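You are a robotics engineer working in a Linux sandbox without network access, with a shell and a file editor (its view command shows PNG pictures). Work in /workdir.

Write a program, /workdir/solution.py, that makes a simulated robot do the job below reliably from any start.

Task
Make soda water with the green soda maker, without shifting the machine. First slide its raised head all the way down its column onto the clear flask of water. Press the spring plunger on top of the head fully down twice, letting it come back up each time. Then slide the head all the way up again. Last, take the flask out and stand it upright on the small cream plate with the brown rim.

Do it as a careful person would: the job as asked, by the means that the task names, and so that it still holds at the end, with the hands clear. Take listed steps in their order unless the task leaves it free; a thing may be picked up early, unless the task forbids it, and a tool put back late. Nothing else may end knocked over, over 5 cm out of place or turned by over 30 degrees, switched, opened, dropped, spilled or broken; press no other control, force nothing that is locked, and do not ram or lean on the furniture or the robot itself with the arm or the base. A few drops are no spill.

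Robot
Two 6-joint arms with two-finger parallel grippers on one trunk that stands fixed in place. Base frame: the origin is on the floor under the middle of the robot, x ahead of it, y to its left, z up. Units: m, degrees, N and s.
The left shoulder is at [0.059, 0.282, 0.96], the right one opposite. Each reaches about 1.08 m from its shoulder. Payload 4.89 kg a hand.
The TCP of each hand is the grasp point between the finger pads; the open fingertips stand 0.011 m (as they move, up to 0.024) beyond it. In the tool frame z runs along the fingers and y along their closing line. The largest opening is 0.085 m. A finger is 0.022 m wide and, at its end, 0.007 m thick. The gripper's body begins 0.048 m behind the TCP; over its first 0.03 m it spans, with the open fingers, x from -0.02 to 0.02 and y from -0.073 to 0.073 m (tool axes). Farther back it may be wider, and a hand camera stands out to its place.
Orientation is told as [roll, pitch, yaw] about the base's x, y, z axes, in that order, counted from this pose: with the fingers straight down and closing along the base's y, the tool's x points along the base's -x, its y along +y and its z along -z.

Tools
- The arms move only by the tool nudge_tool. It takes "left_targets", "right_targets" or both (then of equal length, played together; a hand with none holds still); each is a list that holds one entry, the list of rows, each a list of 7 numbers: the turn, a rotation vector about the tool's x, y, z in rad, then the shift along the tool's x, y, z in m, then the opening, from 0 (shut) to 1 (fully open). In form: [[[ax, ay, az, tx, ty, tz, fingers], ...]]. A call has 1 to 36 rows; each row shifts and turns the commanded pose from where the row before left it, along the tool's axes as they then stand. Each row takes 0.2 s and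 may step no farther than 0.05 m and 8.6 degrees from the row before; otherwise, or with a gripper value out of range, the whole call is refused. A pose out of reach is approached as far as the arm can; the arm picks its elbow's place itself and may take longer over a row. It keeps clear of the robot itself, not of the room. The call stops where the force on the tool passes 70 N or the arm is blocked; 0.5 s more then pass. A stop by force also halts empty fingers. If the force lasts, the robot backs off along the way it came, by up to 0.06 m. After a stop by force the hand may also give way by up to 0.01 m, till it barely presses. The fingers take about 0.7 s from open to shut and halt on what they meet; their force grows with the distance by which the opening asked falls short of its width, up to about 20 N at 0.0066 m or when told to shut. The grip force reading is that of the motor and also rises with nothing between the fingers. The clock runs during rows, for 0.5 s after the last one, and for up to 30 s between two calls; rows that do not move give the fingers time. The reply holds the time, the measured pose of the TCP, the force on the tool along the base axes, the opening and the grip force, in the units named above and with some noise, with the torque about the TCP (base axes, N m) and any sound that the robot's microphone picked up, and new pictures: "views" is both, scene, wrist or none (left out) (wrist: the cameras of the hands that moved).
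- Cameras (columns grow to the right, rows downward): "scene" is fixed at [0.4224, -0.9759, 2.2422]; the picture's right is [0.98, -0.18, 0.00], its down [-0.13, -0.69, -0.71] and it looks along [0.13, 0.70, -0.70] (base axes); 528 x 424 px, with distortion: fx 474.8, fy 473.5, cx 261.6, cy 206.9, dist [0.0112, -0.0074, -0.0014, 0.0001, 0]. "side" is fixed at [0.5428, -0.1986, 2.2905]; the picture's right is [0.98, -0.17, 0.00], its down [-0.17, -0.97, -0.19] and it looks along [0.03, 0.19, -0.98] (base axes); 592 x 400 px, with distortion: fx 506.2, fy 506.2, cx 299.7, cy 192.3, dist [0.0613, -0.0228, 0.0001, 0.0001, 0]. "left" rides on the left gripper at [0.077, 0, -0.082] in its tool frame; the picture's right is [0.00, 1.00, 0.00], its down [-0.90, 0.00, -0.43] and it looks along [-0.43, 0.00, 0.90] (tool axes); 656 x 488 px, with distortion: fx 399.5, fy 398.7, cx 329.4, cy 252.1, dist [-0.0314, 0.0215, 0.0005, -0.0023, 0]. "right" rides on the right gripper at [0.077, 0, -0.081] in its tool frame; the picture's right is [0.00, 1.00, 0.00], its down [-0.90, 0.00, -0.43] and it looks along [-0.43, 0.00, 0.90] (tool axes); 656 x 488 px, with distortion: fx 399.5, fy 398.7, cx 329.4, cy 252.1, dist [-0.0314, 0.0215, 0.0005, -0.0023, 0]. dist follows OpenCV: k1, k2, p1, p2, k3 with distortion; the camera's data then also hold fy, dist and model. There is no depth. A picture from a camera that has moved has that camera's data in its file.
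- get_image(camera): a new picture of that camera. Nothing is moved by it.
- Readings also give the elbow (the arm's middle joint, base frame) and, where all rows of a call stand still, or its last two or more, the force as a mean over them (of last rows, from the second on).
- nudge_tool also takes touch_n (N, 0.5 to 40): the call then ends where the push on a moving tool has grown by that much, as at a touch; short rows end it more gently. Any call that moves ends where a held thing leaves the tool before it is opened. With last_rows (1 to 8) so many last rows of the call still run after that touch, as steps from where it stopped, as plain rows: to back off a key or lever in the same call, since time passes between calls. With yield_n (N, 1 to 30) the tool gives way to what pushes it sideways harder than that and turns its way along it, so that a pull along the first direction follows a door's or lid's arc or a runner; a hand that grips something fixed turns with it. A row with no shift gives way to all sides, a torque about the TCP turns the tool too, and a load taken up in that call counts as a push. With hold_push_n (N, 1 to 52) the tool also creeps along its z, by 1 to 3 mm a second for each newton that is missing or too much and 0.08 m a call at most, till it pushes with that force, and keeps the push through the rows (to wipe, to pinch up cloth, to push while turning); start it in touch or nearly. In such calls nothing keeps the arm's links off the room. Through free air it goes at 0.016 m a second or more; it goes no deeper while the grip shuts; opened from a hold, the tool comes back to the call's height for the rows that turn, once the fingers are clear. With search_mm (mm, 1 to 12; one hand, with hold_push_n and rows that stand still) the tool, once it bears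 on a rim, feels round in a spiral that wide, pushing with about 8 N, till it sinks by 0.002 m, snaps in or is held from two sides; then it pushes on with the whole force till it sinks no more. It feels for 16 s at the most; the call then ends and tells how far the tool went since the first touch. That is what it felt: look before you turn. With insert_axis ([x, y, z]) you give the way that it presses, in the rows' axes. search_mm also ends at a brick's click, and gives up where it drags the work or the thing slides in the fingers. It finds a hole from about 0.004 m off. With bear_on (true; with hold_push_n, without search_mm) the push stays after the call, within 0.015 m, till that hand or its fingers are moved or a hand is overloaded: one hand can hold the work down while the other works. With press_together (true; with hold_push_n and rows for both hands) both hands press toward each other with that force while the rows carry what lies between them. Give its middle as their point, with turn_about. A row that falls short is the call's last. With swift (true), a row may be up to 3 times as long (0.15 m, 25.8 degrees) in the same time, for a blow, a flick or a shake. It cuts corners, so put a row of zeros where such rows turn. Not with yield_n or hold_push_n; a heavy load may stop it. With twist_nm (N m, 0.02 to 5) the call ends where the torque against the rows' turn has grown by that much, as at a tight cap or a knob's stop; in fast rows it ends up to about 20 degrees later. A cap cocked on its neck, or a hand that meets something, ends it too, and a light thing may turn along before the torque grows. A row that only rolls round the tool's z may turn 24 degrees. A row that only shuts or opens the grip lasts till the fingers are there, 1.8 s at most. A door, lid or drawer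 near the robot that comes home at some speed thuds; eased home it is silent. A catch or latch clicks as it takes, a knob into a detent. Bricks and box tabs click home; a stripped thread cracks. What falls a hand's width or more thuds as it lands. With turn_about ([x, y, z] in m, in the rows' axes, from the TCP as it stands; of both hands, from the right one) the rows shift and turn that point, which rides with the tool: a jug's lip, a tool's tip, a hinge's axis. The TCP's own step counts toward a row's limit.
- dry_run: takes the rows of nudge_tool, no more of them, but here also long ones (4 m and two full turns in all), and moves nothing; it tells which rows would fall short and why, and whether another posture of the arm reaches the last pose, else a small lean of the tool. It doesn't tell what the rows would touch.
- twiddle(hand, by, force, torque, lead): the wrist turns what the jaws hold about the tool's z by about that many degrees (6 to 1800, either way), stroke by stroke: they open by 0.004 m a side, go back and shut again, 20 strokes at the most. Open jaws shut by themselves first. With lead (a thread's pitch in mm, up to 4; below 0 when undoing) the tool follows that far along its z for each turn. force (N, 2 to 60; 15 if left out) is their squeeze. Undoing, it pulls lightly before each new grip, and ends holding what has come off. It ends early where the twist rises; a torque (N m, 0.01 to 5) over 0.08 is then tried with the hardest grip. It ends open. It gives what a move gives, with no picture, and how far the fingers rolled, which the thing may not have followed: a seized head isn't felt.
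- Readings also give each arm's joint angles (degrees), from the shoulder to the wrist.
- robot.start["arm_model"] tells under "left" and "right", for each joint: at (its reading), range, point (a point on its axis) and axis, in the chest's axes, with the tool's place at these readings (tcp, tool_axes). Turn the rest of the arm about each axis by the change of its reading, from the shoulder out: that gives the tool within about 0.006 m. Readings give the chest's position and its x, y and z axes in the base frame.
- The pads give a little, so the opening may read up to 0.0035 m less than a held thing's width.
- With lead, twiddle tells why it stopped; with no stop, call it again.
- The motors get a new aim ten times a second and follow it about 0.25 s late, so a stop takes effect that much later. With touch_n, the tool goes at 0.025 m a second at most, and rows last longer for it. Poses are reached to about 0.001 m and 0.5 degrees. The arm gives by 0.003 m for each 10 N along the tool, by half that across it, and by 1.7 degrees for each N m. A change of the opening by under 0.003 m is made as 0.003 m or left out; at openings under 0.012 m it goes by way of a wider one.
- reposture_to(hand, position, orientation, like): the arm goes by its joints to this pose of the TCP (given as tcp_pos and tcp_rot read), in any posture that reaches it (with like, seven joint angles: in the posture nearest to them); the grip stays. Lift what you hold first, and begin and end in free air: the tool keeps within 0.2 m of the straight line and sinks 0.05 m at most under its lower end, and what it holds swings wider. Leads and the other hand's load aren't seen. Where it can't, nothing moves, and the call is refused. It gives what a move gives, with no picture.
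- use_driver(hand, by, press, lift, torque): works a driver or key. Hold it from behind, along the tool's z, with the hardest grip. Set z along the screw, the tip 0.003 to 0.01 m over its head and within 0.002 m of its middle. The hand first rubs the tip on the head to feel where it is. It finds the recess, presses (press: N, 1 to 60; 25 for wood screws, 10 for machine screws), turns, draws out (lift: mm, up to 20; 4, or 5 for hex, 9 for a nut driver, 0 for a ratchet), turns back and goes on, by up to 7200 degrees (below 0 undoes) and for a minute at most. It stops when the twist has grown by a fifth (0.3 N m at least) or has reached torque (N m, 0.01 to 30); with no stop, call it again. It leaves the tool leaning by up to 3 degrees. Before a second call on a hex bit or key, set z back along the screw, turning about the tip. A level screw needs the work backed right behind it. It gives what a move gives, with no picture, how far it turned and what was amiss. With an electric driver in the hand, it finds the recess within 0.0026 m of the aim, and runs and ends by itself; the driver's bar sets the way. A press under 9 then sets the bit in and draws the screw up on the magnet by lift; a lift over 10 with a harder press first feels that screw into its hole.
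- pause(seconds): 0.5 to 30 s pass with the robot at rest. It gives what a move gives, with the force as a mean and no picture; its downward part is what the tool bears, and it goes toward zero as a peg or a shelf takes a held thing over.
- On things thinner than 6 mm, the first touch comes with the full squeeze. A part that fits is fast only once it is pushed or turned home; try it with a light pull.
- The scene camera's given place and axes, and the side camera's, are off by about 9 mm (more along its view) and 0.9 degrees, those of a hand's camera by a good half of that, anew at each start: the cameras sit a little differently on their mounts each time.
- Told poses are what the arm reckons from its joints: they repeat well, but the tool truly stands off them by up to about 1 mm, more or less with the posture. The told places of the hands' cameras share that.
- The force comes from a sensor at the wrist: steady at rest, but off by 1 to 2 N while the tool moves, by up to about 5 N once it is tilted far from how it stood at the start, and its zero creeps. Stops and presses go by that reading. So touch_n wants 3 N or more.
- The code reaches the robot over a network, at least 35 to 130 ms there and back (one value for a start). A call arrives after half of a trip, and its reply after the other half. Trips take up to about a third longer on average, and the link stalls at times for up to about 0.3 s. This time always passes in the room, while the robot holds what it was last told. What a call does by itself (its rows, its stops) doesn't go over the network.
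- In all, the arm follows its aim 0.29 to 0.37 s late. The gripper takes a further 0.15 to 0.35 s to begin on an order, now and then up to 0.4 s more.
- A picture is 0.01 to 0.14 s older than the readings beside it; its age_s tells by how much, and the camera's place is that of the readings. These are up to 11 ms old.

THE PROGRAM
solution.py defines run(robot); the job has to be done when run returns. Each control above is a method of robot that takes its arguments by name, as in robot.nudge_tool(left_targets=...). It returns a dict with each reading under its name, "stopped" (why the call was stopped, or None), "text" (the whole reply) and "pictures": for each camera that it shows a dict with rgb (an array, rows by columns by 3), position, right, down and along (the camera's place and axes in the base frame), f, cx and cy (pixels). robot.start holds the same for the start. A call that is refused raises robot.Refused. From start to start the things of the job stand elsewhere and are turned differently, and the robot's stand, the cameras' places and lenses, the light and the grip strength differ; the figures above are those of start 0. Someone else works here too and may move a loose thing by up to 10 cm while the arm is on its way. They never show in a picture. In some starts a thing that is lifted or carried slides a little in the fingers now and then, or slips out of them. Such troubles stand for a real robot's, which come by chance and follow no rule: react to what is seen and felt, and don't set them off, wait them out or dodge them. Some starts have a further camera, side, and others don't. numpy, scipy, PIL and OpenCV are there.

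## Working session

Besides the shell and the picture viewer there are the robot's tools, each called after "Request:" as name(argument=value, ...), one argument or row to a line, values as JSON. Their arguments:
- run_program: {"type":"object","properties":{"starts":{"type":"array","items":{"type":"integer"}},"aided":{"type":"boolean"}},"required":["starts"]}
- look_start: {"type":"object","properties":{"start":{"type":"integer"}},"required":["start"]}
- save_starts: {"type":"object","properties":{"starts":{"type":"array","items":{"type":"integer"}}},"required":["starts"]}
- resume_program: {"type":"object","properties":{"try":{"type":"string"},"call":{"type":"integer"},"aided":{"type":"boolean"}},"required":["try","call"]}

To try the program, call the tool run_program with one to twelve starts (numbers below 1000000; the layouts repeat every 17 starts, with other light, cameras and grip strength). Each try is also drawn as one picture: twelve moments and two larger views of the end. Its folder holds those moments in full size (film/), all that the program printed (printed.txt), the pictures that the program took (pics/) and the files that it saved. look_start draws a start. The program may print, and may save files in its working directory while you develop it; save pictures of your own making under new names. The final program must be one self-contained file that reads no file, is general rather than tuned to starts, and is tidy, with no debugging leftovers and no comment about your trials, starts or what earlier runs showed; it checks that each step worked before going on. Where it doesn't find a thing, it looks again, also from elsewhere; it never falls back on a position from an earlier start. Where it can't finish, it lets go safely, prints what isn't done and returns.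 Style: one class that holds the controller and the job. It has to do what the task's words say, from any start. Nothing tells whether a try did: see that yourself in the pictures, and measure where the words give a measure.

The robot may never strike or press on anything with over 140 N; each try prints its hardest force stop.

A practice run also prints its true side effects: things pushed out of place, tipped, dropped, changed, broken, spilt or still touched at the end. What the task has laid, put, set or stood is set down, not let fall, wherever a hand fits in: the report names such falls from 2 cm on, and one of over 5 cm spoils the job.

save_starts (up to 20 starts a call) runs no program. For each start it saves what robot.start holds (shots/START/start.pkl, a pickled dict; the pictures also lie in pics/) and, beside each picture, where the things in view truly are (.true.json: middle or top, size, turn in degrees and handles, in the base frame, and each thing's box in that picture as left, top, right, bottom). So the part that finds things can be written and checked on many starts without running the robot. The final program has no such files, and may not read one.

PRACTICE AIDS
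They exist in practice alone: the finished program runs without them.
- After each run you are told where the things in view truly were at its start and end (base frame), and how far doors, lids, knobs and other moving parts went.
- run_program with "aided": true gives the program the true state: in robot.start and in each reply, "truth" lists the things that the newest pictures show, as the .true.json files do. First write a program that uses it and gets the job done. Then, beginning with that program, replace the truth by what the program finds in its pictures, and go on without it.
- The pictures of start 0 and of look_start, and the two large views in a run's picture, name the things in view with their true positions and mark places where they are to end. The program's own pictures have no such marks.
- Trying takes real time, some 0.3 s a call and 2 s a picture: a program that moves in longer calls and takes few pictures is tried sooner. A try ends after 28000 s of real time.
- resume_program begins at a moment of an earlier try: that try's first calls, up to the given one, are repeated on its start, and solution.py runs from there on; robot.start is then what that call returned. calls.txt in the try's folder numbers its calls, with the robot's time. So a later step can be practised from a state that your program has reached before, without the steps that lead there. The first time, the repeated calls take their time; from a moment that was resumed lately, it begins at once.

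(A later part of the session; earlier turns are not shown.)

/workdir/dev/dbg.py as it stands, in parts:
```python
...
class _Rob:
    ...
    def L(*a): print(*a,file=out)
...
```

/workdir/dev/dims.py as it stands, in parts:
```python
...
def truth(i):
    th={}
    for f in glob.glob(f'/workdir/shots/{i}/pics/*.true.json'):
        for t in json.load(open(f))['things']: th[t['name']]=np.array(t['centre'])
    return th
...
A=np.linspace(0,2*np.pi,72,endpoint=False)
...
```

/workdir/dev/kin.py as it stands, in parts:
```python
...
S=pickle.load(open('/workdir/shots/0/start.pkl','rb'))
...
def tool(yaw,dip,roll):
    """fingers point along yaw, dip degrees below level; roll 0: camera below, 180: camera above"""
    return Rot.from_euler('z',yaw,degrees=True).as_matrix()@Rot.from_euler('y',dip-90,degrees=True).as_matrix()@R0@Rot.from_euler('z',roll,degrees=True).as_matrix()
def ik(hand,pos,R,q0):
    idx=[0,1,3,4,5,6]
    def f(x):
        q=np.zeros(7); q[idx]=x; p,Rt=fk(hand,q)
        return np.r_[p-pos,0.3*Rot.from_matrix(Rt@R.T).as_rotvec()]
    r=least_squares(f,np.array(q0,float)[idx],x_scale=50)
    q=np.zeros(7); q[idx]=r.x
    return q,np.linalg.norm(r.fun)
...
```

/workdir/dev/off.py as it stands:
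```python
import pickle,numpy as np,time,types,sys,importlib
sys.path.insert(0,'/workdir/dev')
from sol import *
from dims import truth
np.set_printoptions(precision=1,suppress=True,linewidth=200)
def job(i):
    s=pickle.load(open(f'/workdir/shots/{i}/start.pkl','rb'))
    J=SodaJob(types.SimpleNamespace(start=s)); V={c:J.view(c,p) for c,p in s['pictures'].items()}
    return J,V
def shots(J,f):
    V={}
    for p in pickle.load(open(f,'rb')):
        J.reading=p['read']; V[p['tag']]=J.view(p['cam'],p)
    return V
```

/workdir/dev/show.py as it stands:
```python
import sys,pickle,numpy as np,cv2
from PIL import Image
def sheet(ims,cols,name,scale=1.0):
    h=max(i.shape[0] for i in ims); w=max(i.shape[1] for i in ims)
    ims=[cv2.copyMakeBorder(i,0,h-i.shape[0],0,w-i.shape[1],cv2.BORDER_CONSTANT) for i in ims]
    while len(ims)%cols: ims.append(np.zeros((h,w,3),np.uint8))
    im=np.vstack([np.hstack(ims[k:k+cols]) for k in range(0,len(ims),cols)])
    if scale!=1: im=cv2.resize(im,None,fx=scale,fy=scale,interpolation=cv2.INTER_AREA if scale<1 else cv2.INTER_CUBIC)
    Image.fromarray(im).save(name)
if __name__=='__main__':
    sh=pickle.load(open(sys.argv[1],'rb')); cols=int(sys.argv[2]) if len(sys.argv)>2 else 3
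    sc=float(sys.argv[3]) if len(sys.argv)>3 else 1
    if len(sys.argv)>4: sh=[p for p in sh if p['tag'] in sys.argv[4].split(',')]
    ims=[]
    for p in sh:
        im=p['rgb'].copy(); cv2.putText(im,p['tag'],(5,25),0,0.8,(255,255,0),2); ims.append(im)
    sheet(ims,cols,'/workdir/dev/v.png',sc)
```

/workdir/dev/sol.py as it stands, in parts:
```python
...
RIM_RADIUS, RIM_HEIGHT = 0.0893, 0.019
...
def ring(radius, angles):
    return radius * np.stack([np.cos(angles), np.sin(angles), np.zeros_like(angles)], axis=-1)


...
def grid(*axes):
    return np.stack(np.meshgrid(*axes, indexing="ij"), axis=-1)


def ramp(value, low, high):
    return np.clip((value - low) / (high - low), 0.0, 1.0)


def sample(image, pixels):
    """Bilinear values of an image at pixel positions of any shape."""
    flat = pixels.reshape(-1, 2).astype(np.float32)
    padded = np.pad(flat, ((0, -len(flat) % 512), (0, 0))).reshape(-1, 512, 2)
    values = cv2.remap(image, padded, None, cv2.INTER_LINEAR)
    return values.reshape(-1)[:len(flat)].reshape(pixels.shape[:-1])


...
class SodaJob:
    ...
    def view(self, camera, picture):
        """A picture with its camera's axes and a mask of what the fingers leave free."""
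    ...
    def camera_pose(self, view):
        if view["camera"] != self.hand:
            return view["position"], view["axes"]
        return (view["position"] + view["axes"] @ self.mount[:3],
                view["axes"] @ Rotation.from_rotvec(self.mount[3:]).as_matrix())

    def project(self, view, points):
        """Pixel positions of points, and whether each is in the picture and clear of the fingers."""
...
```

```bash
cd /workdir/dev && python - <<'E'
from kin import *
np.set_printoptions(precision=2,suppress=True,linewidth=200)
print(S['arm_model']['right']['range'])
q0=[40.3, 26.9, 0.0, 41.2, -53.7, -125.9, 19.6]
for dip in (25,20,15,10):
  for x in (0.66,0.70,0.709,0.715,0.74,0.765):
    for z in (1.277,1.245):
        q,e=ik('right',np.array([x,0.01,z]),tool(0,dip,180),q0); print(dip,x,z,q,round(e,4))
E
for i in 0 1 2 3 4 5 6 7 8 9 10 11 12 13 14 15 16; do python -c "
from dims import truth
t=truth($i); print($i,t.get('soda flask'),t.get('side plate'))"; done; ls ../runs/005_start2; grep -n "PRESS\|25" ../runs/005_start2/solution.py | head -20
```

```text
[[-170.0, 170.0], [-95.0, 112.0], [0.0, 0.0], [2.0, 164.0], [-66.0, 273.0], [-170.0, 170.0], [-175.0, 175.0]]
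25 0.66 1.277 [  34.99   36.29    0.     29.03  -54.32 -121.31   16.48] 0.0
25 0.66 1.245 [  34.99   33.48    0.     38.72  -47.44 -121.31   16.48] 0.0
25 0.7 1.277 [  32.75   45.46    0.     12.38  -61.17 -119.36   15.21] 0.0
25 0.7 1.245 [  32.75   39.75    0.     28.05  -51.2  -119.36   15.21] 0.0
25 0.709 1.277 [  32.28   51.73    0.     -0.15  -67.27 -118.94   14.94] 0.0002
25 0.709 1.245 [  32.28   41.52    0.     24.92  -52.44 -118.95   14.95] 0.0
25 0.715 1.277 [  31.91   51.81    0.      0.01  -66.59 -118.52   14.57] 0.0026
25 0.715 1.245 [  31.98   42.82    0.     22.56  -53.41 -118.68   14.78] 0.0
25 0.74 1.277 [  30.4    52.49    0.     -0.01  -64.12 -116.77   13.11] 0.013
25 0.74 1.245 [  30.75   51.59    0.      5.81  -61.08 -117.6    14.11] 0.0
25 0.765 1.277 [  28.97   53.19    0.      0.    -61.62 -115.08   11.77] 0.0238
25 0.765 1.245 [  29.32   55.05    0.     -0.    -61.69 -115.92   12.74] 0.0102
20 0.66 1.277 [  35.47   31.76    0.     38.91  -43.41 -123.04   13.7 ] 0.0
20 0.66 1.245 [  35.47   29.97    0.     46.62  -37.49 -123.04   13.7 ] 0.0
20 0.7 1.277 [  33.19   37.84    0.     28.73  -46.93 -120.95   12.61] 0.0
20 0.7 1.245 [  33.19   35.16    0.     38.23  -40.11 -120.95   12.61] 0.0
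20 0.709 1.277 [  32.71   39.52    0.     25.78  -48.08 -120.51   12.39] 0.0
20 0.709 1.245 [  32.71   36.5     0.     35.99  -40.9  -120.51   12.39] 0.0
20 0.715 1.277 [  32.39   40.76    0.     23.58  -48.97 -120.23   12.24] 0.0
20 0.715 1.245 [  32.39   37.44    0.     34.4   -41.48 -120.23   12.24] 0.0
20 0.74 1.277 [  31.14   48.17    0.      9.71  -55.15 -119.07   11.67] 0.0
20 0.74 1.245 [  31.14   41.92    0.     26.58  -44.53 -119.07   11.67] 0.0
20 0.765 1.277 [  29.72   53.55    0.      0.01  -58.   -117.38   10.5 ] 0.0086
20 0.765 1.245 [  29.96   48.36    0.     14.69  -49.74 -117.99   11.15] 0.0
15 0.66 1.277 [  35.85   28.21    0.     46.99  -33.09 -124.45   10.59] 0.0
15 0.66 1.245 [  35.85   27.04    0.     53.55  -27.7  -124.45   10.59] 0.0
15 0.7 1.277 [  33.53   33.29    0.     38.93  -35.59 -122.25    9.73] 0.0
15 0.7 1.245 [  33.53   31.66    0.     46.39  -29.76 -122.25    9.73] 0.0
15 0.709 1.277 [  33.04   34.6     0.     36.79  -36.33 -121.78    9.56] 0.0
15 0.709 1.245 [  33.04   32.82    0.     44.55  -30.36 -121.78    9.56] 0.0
15 0.715 1.277 [  32.72   35.51    0.     35.28  -36.88 -121.48    9.44] 0.0
15 0.715 1.245 [  32.72   33.61    0.     43.26  -30.79 -121.48    9.44] 0.0
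15 0.74 1.277 [  31.45   39.81    0.     27.92  -39.71 -120.26    8.99] 0.0
15 0.74 1.245 [  31.45   37.22    0.     37.3   -32.92 -120.26    8.99] 0.0
15 0.765 1.277 [  30.25   45.66    0.     17.3   -44.27 -119.12    8.58] 0.0
15 0.765 1.245 [  30.25   41.49    0.     29.94  -35.8  -119.12    8.58] 0.0
10 0.66 1.277 [  36.13   25.29    0.     54.05  -22.97 -125.5     7.23] 0.0
10 0.66 1.245 [  36.13   24.57    0.     59.84  -17.91 -125.5     7.23] 0.0
10 0.7 1.277 [  33.79   29.86    0.     47.12  -24.99 -123.2     6.63] 0.0
10 0.7 1.245 [  33.79   28.85    0.     53.43  -19.69 -123.2     6.63] 0.0
10 0.709 1.277 [  33.29   31.      0.     45.34  -25.57 -122.72    6.5 ] 0.0
10 0.709 1.245 [  33.29   29.9     0.     51.82  -20.19 -122.72    6.5 ] 0.0
10 0.715 1.277 [  32.97   31.78    0.     44.1   -25.99 -122.4     6.43] 0.0
10 0.715 1.245 [  32.97   30.62    0.     50.7   -20.55 -122.4     6.43] 0.0
10 0.74 1.277 [  31.67   35.3     0.     38.39  -28.02 -121.14    6.11] 0.0
10 0.74 1.245 [  31.67   33.8     0.     45.64  -22.26 -121.14    6.12] 0.0
10 0.765 1.277 [  30.46   39.42    0.     31.42  -30.73 -119.95    5.83] 0.0
10 0.765 1.245 [  30.46   37.37    0.     39.76  -24.42 -119.95    5.83] 0.0
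0 [0.718 0.01  1.023] [ 0.706 -0.23   0.922]
1 [ 0.668 -0.04   1.023] [ 0.697 -0.279  0.922]
2 [0.668 0.01  1.023] [ 0.727 -0.258  0.922]
3 [0.668 0.01  1.023] [ 0.641 -0.194  0.922]
4 [ 0.668 -0.04   1.023] [ 0.68  -0.268  0.922]
5 [0.718 0.01  1.023] [ 0.743 -0.234  0.922]
6 [0.718 0.01  1.023] [ 0.729 -0.192  0.922]
7 [ 0.718 -0.04   1.023] [ 0.726 -0.26   0.922]
8 [0.718 0.01  1.023] [ 0.744 -0.23   0.922]
9 [0.718 0.01  1.023] [ 0.693 -0.247  0.922]
10 [0.718 0.01  1.023] [ 0.714 -0.295  0.922]
11 [ 0.718 -0.04   1.023] [ 0.684 -0.315  0.922]
12 [0.668 0.01  1.023] [ 0.651 -0.199  0.922]
13 [0.718 0.01  1.023] [ 0.718 -0.292  0.922]
14 [0.718 0.01  1.023] [ 0.719 -0.238  0.922]
15 [ 0.768 -0.04   1.023] [ 0.744 -0.321  0.922]
16 [0.718 0.01  1.023] [ 0.779 -0.253  0.922]
calls.txt
film
film.png
log.txt
pics
printed.txt
shots.pkl
solution.py
68:    f1=rel([0,0,-0.150],25,hold=0,quiet=True); print('slide down',f1-f0)
72:    c.move(h,O+[-.15,0,.38],tool(0,25,180),op=0); tr('pl0')
78:            if f>25: break
83:    f1=rel([0,0,0.005],hold=3); rel([0,0,0.149],25,hold=0)
```

```bash
cd /workdir && python dev/show.py runs/007_start8/shots.pkl 2 1.3 "14 survey_plate,15 survey_plate" && sed -n 60,110p runs/005_start2/solution.py
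```

```text
        return c.s[h+'_ft_force'][2]
    c.s=robot.reposture_to(hand=h,position=[0.42,-0.05,1.3],orientation=list(rpy(tool(45,15,180))),like=[18,-14,0,91,-29,-64,-7])
    tr('a')
    c.move(h,O+[-.26,0,.39],tool(0,0,180)); tr('b')
    def to_tab(z):
        c.move(h,O+[-.16,0,z],tool(0,0,90),op=0.5,hold=2); c.move(h,O+[-.072,0,z],step=0.015,hold=3); f0=c.s[h+'_ft_force'][2]
        c.grip(h,0,5); return f0
    f0=to_tab(.412)
    f1=rel([0,0,-0.150],25,hold=0,quiet=True); print('slide down',f1-f0)
    for k in range(12):
        if rel([0,0,-0.002],quiet=True)>f0+8: break
    pr('down'); zl=c.s[h+'_tcp_pos'][2]; rel([0,0,0.003],quiet=True); c.grip(h,0.5,4); rel([-0.09,0,0],4,quiet=True)
    c.move(h,O+[-.15,0,.38],tool(0,25,180),op=0); tr('pl0')
    c.move(h,O+[-.006,0,.356],hold=3); f0=c.s[h+'_ft_force'][2]
    for j in range(2):
        L=[]
        for k in range(16):
            f=rel([0,0,-0.003],quiet=True)-f0; L.append((round(c.s[h+'_tcp_pos'][2]*1000,1),round(f,1),*(['click'] if 'click' in c.s['text'] else [])))
            if f>25: break
        print('press',L)
        rel([0,0,0.003*(k+1)],4,quiet=True)
    c.move(h,O+[-.16,0,.37])
    f0=to_tab(zl-O[2]); print('f0',f0)
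    f1=rel([0,0,0.005],hold=3); rel([0,0,0.149],25,hold=0)
    for k in range(12):
        if rel([0,0,0.001],hold=3)<f1-2.5: break
    tr('top'); rel([0,0,-0.002]); c.grip(h,0.5,4); rel([-0.09,0,0],4,quiet=True)
    c.move(h,O+[-.22,0,.24],tool(0,5,180),op=1); tr('c')
    F=np.array(T['soda flask']['centre']); F[2]=1.04
    c.move(h,F+[-.12,0,0],hold=2); tr('d')
    F=np.array(T['soda flask']['centre']); F[2]=1.04
    c.move(h,F+[-.004,0,0],step=0.015,hold=3); pr('around'); tr('e')
    c.grip(h,0,5); pr('grip'); tr('f')
    rel([0,0,0.010],3,hold=3); tr('g')
    P=np.array(T['side plate']['centre'])
    rel([0,-0.05,0],5,hold=0); rel([0,-0.02,0.008],2,hold=0);  tr('h')
    P=np.array(T['side plate']['centre'])
    p,R=c.pose(h); d=np.r_[P[:2]-p[:2]-[.004,0],0]
    for k in range(3):
        rel(d/3,5,hold=2); tr('i%d'%k)
    f0=c.s[h+'_ft_force'][2]
    rel([0,0,-0.04],20,hold=0,touch_n=3); rel([0,0,0]); tr('j')
    c.grip(h,1,5); pr('open'); rel([-0.14,0,0],8); tr('k')
    c.save()
```

View /workdir/dev/v.png

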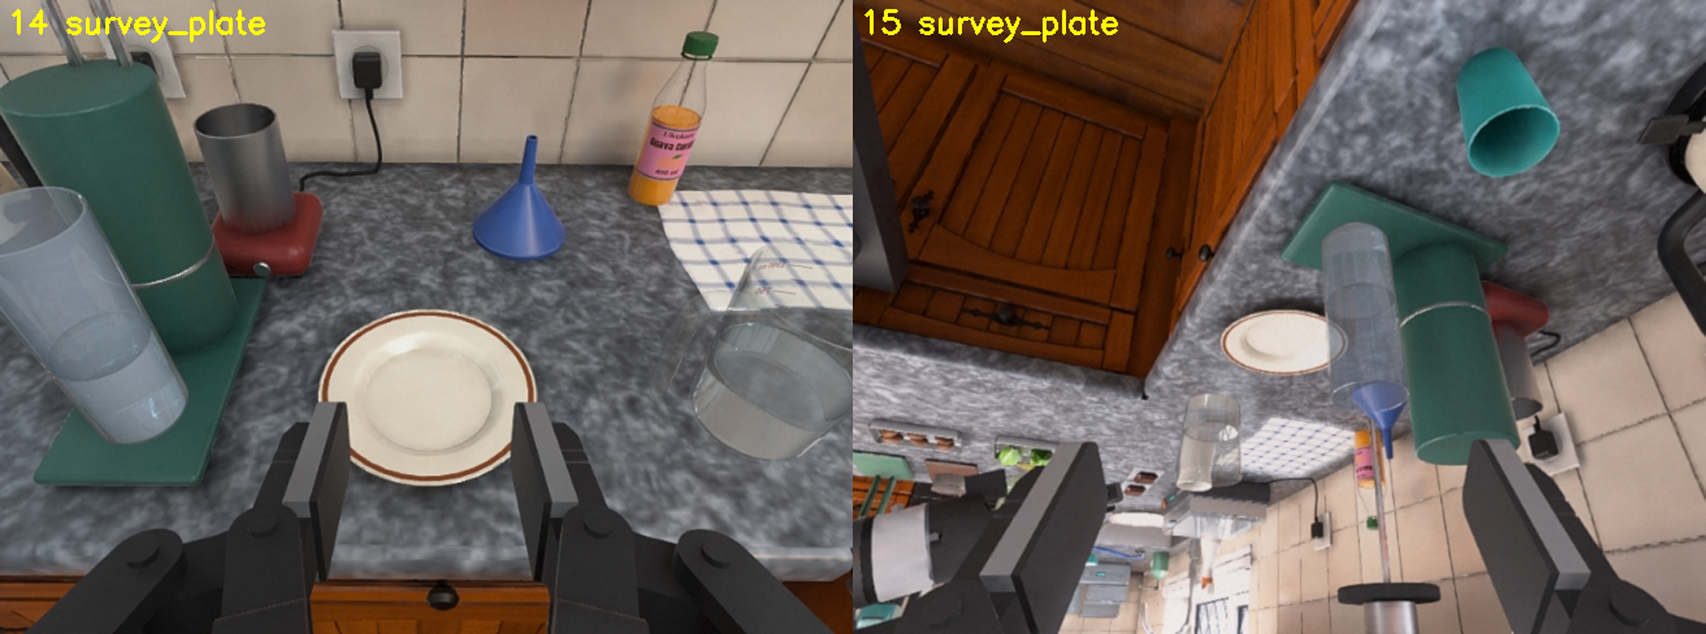

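View /workdir/runs/005_start5/film.png

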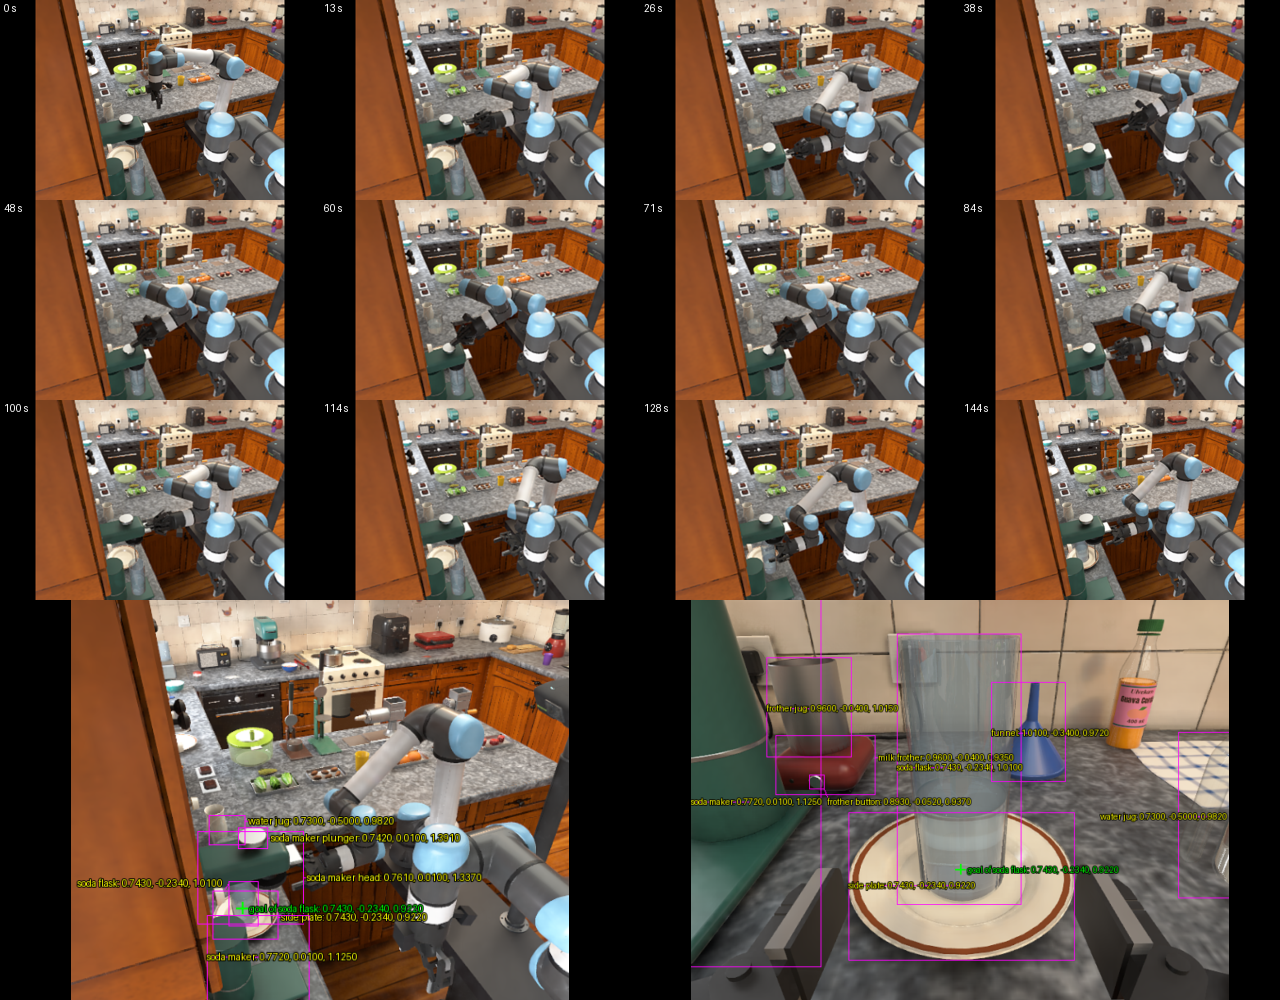

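```bash
cd /workdir/dev && cat > t4.py <<'E'
from off import *
import itertools
J,V0=job(8)
V=shots(J,'../runs/007_start8/shots.pkl'); L=list(V.values())
views=[V0['right']]+L[:3]
sift=cv2.SIFT_create(1200,contrastThreshold=0.015)
F=[]
for v in views:
    p,c=sift.detectAndCompute(cv2.cvtColor(v['rgb'],cv2.COLOR_RGB2GRAY),cv2.erode(v['free'].astype(np.uint8),np.ones((15,15))))
    K=np.array([[v["f"],0,v["cx"]],[0,v["fy"],v["cy"]],[0,0,1]])
    fl=cv2.undistortPoints(np.array([[q.pt] for q in p]),K,v['dist']).reshape(-1,2); r=np.c_[fl,np.ones(len(fl))]
    F.append((v,r/np.linalg.norm(r,axis=1,keepdims=True),c))
for name,m in (('good',np.r_[-0.00025,-0.001,-0.0086,np.radians([0.284,-0.19,0.098])]),('bad',np.r_[-0.005,0.0061,0.0249,np.radians([-0.5,-0.937,-3.77])]),('zero',np.zeros(6))):
  J.mount=m
  for (i,(a,ra,ca)),(j,(b,rb,cb)) in itertools.combinations(enumerate(F),2):
    M=[m for m,n in cv2.BFMatcher().knnMatch(ca,cb,2) if m.distance<0.75*n.distance]
    (fa,A),(fb,B)=J.camera_pose(a),J.camera_pose(b)
    x=ra[[m.queryIdx for m in M]]@A.T; y=rb[[m.trainIdx for m in M]]@B.T
    pa,pb=np.cross(fb-fa,x),np.cross(fb-fa,y); e=400*(pa*y).sum(1)/np.sqrt((pa**2+pb**2).sum(1))
    print(name,i,j,len(M),(abs(e)<1).sum(),(abs(e)<3).sum(),np.percentile(e,[25,50,75]))
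E
python t4.py; cat t3.py
```

```text
good 0 1 27 1 1 [-37.8 -16.3  10. ]
good 0 2 17 5 5 [-166.6 -104.5    0.1]
good 0 3 27 9 9 [-69.6 -38.4   0. ]
good 1 2 45 23 24 [ 0.1  0.2 33.9]
good 1 3 48 10 11 [-21.9   0.1  26.4]
good 2 3 80 58 58 [-0.1  0.2  0.3]
bad 0 1 27 3 3 [-40.7 -17.    6.4]
bad 0 2 17 0 0 [-161.8  -85.8   -5.4]
bad 0 3 27 7 9 [-71.  -39.7  -0.3]
bad 1 2 45 2 14 [ 2.1  3.8 34.2]
bad 1 3 48 10 14 [-6.9  0.1 21.6]
bad 2 3 80 38 53 [-0.4  0.2  2.8]
zero 0 1 27 0 1 [-36.1 -13.4  11.7]
zero 0 2 17 0 5 [-164.8 -100.4    1.4]
zero 0 3 27 0 9 [-71.7 -39.2  -2. ]
zero 1 2 45 22 24 [ 0.5  0.9 34.9]
zero 1 3 48 0 1 [-23.2  -4.   22.4]
zero 2 3 80 0 15 [-4.5 -3.5 -2.9]
from off import *
for i in range(17):
    J,V=job(i); T=truth(i); O=np.r_[T['soda flask'][:2],.91]; P=np.r_[T['side plate'][:2],.91]; out=[]
    for cams in (list(V),['scene','left','right'],['scene']):
        t=time.time(); ok=J.scan_for_machine([V[c] for c in cams],np.array([.5,-.4,.7]),np.array([1.,.4,1.1]),0.0125,np.arange(-45,46,15))
        out.append('%s %.2f %s %3.0f %.1fs'%(ok,J.score,np.round((J.origin-O)*1000),J.heading,time.time()-t))
    J.origin=O; J.heading=0
    for c in V:
        p=J.find_plate(V[c]); out.append('%s %.2f %s'%(c[:2],J.score,None if p is None else np.round((p-P)[:2]*1000)))
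    print(i,' | '.join(out))
```

```bash
cd /workdir/dev && cat > t5.py <<'E'
from off import *
def plate_scores(self, view, soft=0.05, dr=0.011):
    cell = 0.002
    cells = self.origin + grid(np.arange(-0.3, 0.4, cell), np.arange(-0.65, 0.65, cell), [RIM_HEIGHT])[:, :, 0]
    pixels, seen = self.project(view, cells)
    red, green, blue = (sample(channel, pixels) for channel in cv2.split(view["colour"]))
    maps = np.dstack([(red - blue) / (red + blue + 20), np.log(green + 10), seen]).astype(np.float32)
    def at(offset):
        return cv2.warpAffine(maps, np.float32([[1,0,-offset[1]/cell],[0,1,-offset[0]/cell]]), maps.shape[1::-1])
    total=count=0
    for way in ring(1.0, np.radians(np.arange(0,360,10.))):
        inner, rim, outer = (at((RIM_RADIUS + k*dr)*way) for k in (-1,0,1))
        browner = np.maximum(rim[...,0]-np.maximum(inner[...,0],outer[...,0]),0)
        vis = inner[...,2]*outer[...,2]
        total = total + vis*browner/(browner+soft)*ramp(inner[...,1]-rim[...,1],0.03,0.15)
        count = count + vis
    return cells, total/np.maximum(count,18)
if __name__=='__main__':
  rows=[]
  for i in range(34):
    J,V=job(i); T=truth(i); O=np.r_[T['soda flask'][:2],.91]; P=np.r_[T['side plate'][:2],.91]; out=[]
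    J.origin=O; J.heading=0
    for c in V:
        t=time.time(); cells,s=plate_scores(J,V[c]); t=time.time()-t
        d=np.linalg.norm((cells-P)[...,:2],axis=-1); k=np.unravel_index((s*(d<0.045)).argmax(),s.shape)
        out.append('%s %.2f/%.2f %2.0f'%(c[:2],s[k],s[d>0.05].max(),d[k]*1000))
    print(i,' | '.join(out),'%.1fs'%t)
  J,V0=job(8); V=shots(J,'../runs/007_start8/shots.pkl'); T=truth(8);  J.origin=np.r_[T['soda flask'][:2],.91]; P=np.r_[T['side plate'][:2],.91]
  J.mount=np.r_[-0.00025,-0.001,-0.0086,np.radians([0.284,-0.19,0.098])]
  for c in V:
        cells,s=plate_scores(J,V[c]); d=np.linalg.norm((cells-P)[...,:2],axis=-1); k=np.unravel_index((s*(d<0.045)).argmax(),s.shape)
        print('%s %.2f/%.2f %2.0f'%(c,s[k],s[d>0.05].max(),d[k]*1000),end=' | ')
E
python t5.py
```

```text
0 sc 0.65/0.24  7 | ri 0.75/0.20  4 | le 0.00/0.15 501 | si 0.69/0.21 12 0.2s
1 sc 0.54/0.18  1 | ri 0.87/0.19  3 | le 0.00/0.13 526 | si 0.65/0.20  6 0.2s
2 sc 0.50/0.16 26 | ri 0.77/0.17  3 | le 0.00/0.18 524 | si 0.74/0.16  9 0.2s
3 sc 0.47/0.12 25 | ri 0.77/0.18  7 | le 0.02/0.17 42 | si 0.56/0.20 12 0.2s
4 sc 0.55/0.18 40 | ri 0.83/0.17  3 | le 0.00/0.17 525 | si 0.46/0.22 11 0.2s
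5 sc 0.20/0.17 30 | ri 0.86/0.17  2 | le 0.00/0.15 520 | si 0.69/0.23  9 0.2s
6 sc 0.08/0.48 44 | ri 0.80/0.16  6 | le 0.13/0.14 16 | si 0.73/0.23 15 0.2s
7 sc 0.56/0.13 14 | ri 0.81/0.17  2 | le 0.00/0.12 529 | si 0.45/0.15  4 0.2s
8 sc 0.23/0.16  4 | ri 0.83/0.18  3 | le 0.00/0.14 524 | si 0.72/0.23 11 0.2s
9 sc 0.50/0.12 24 | ri 0.87/0.18  9 | le 0.00/0.14 480 | si 0.62/0.23  8 0.2s
10 sc 0.61/0.17  5 | ri 0.88/0.17  8 | le 0.00/0.17 455 | si 0.65/0.25  9 0.1s
11 sc 0.07/0.20 20 | ri 0.84/0.17  5 | le 0.00/0.13 460 | si 0.58/0.22 13 0.1s
12 sc 0.67/0.14  7 | ri 0.79/0.16  1 | le 0.00/0.15 43 | si 0.70/0.14  9 0.2s
13 sc 0.59/0.20 18 | ri 0.86/0.18  4 | le 0.00/0.16 459 | si 0.64/0.15 12 0.2s
14 sc 0.56/0.24  1 | ri 0.85/0.16  4 | le 0.00/0.17 502 | si 0.69/0.23 11 0.2s
15 sc 0.64/0.23 12 | ri 0.87/0.22  2 | le 0.00/0.26 461 | si 0.67/0.23 12 0.2s
16 sc 0.65/0.15 11 | ri 0.82/0.18  5 | le 0.00/0.15 529 | si 0.65/0.27  1 0.2s
17 sc 0.58/0.13 20 | ri 0.88/0.17  6 | le 0.00/0.14 501 | si 0.70/0.19 12 0.2s
18 sc 0.52/0.18 33 | ri 0.81/0.19  3 | le 0.00/0.13 526 | si 0.65/0.22 24 0.2s
19 sc 0.24/0.18 32 | ri 0.73/0.20  1 | le 0.00/0.15 524 | si 0.70/0.27  6 0.2s
20 sc 0.16/0.22 39 | ri 0.78/0.17  8 | le 0.01/0.17 45 | si 0.44/0.22  7 0.2s
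21 sc 0.30/0.14 18 | ri 0.80/0.14  2 | le 0.00/0.18 525 | si 0.65/0.22 14 0.2s
22 sc 0.56/0.18  7 | ri 0.79/0.18  1 | le 0.00/0.13 520 | si 0.71/0.19 14 0.2s
23 sc 0.16/0.14 38 | ri 0.86/0.20  8 | le 0.09/0.14 12 | si 0.70/0.18  4 0.2s
24 sc 0.64/0.20  4 | ri 0.86/0.18  3 | le 0.00/0.15 529 | si 0.44/0.22 14 0.2s
25 sc 0.27/0.21 34 | ri 0.80/0.15  4 | le 0.00/0.15 524 | si 0.71/0.22 17 0.2s
26 sc 0.33/0.17 12 | ri 0.72/0.17  9 | le 0.00/0.15 480 | si 0.68/0.27  7 0.1s
27 sc 0.07/0.42 38 | ri 0.83/0.16  4 | le 0.00/0.14 455 | si 0.65/0.20 15 0.2s
28 sc 0.58/0.19  4 | ri 0.88/0.17  6 | le 0.00/0.13 460 | si 0.52/0.30 14 0.2s
29 sc 0.54/0.15 17 | ri 0.84/0.15 14 | le 0.01/0.16 44 | si 0.55/0.20  5 0.1s
30 sc 0.63/0.20 16 | ri 0.82/0.16  6 | le 0.00/0.13 459 | si 0.63/0.23 22 0.2s
31 sc 0.62/0.20 16 | ri 0.80/0.17  5 | le 0.00/0.16 502 | si 0.73/0.13  4 0.2s
32 sc 0.46/0.35 44 | ri 0.73/0.22  5 | le 0.00/0.23 461 | si 0.66/0.19 10 0.2s
33 sc 0.27/0.16 25 | ri 0.76/0.17  7 | le 0.00/0.13 529 | si 0.67/0.23  4 0.2s
0 survey_machine 0.17/0.12  4 | 1 survey_machine 0.03/0.22  4 | 2 survey_machine 0.37/0.07  0 | 3 survey_machine 0.34/0.13  2 | 4 survey_machine 0.01/0.24 34 | 5 survey_machine 0.21/0.19  3 | 6 survey_machine 0.19/0.14  2 | 7 survey_machine 0.13/0.22  3 | 8 survey_machine 0.33/0.06  0 | 9 slide_head 0.05/0.14 14 | 10 slide_head 0.01/0.06 40 | 11 press_plunger 0.54/0.22  0 | 12 slide_head 0.03/0.07  6 | 13 slide_head 0.10/0.14  0 | 14 survey_plate 0.83/0.19  2 | 15 survey_plate 0.48/0.16  6 | 16 survey_flask 0.01/0.11 44 | 17 survey_flask 0.75/0.25  0 | 18 take_flask 0.47/0.11  0 | 19 take_flask 0.05/0.10 44 | 20 carry 0.05/0.08 14 | 21 carry 0.05/0.08  8 | 22 carry 0.01/0.10 22 | 23 carry 0.01/0.13 30 | 24 watch_plate 0.08/0.14 45 | 25 watch_plate 0.09/0.16  3 | 26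 watch_plate 0.12/0.16  6 | 
```

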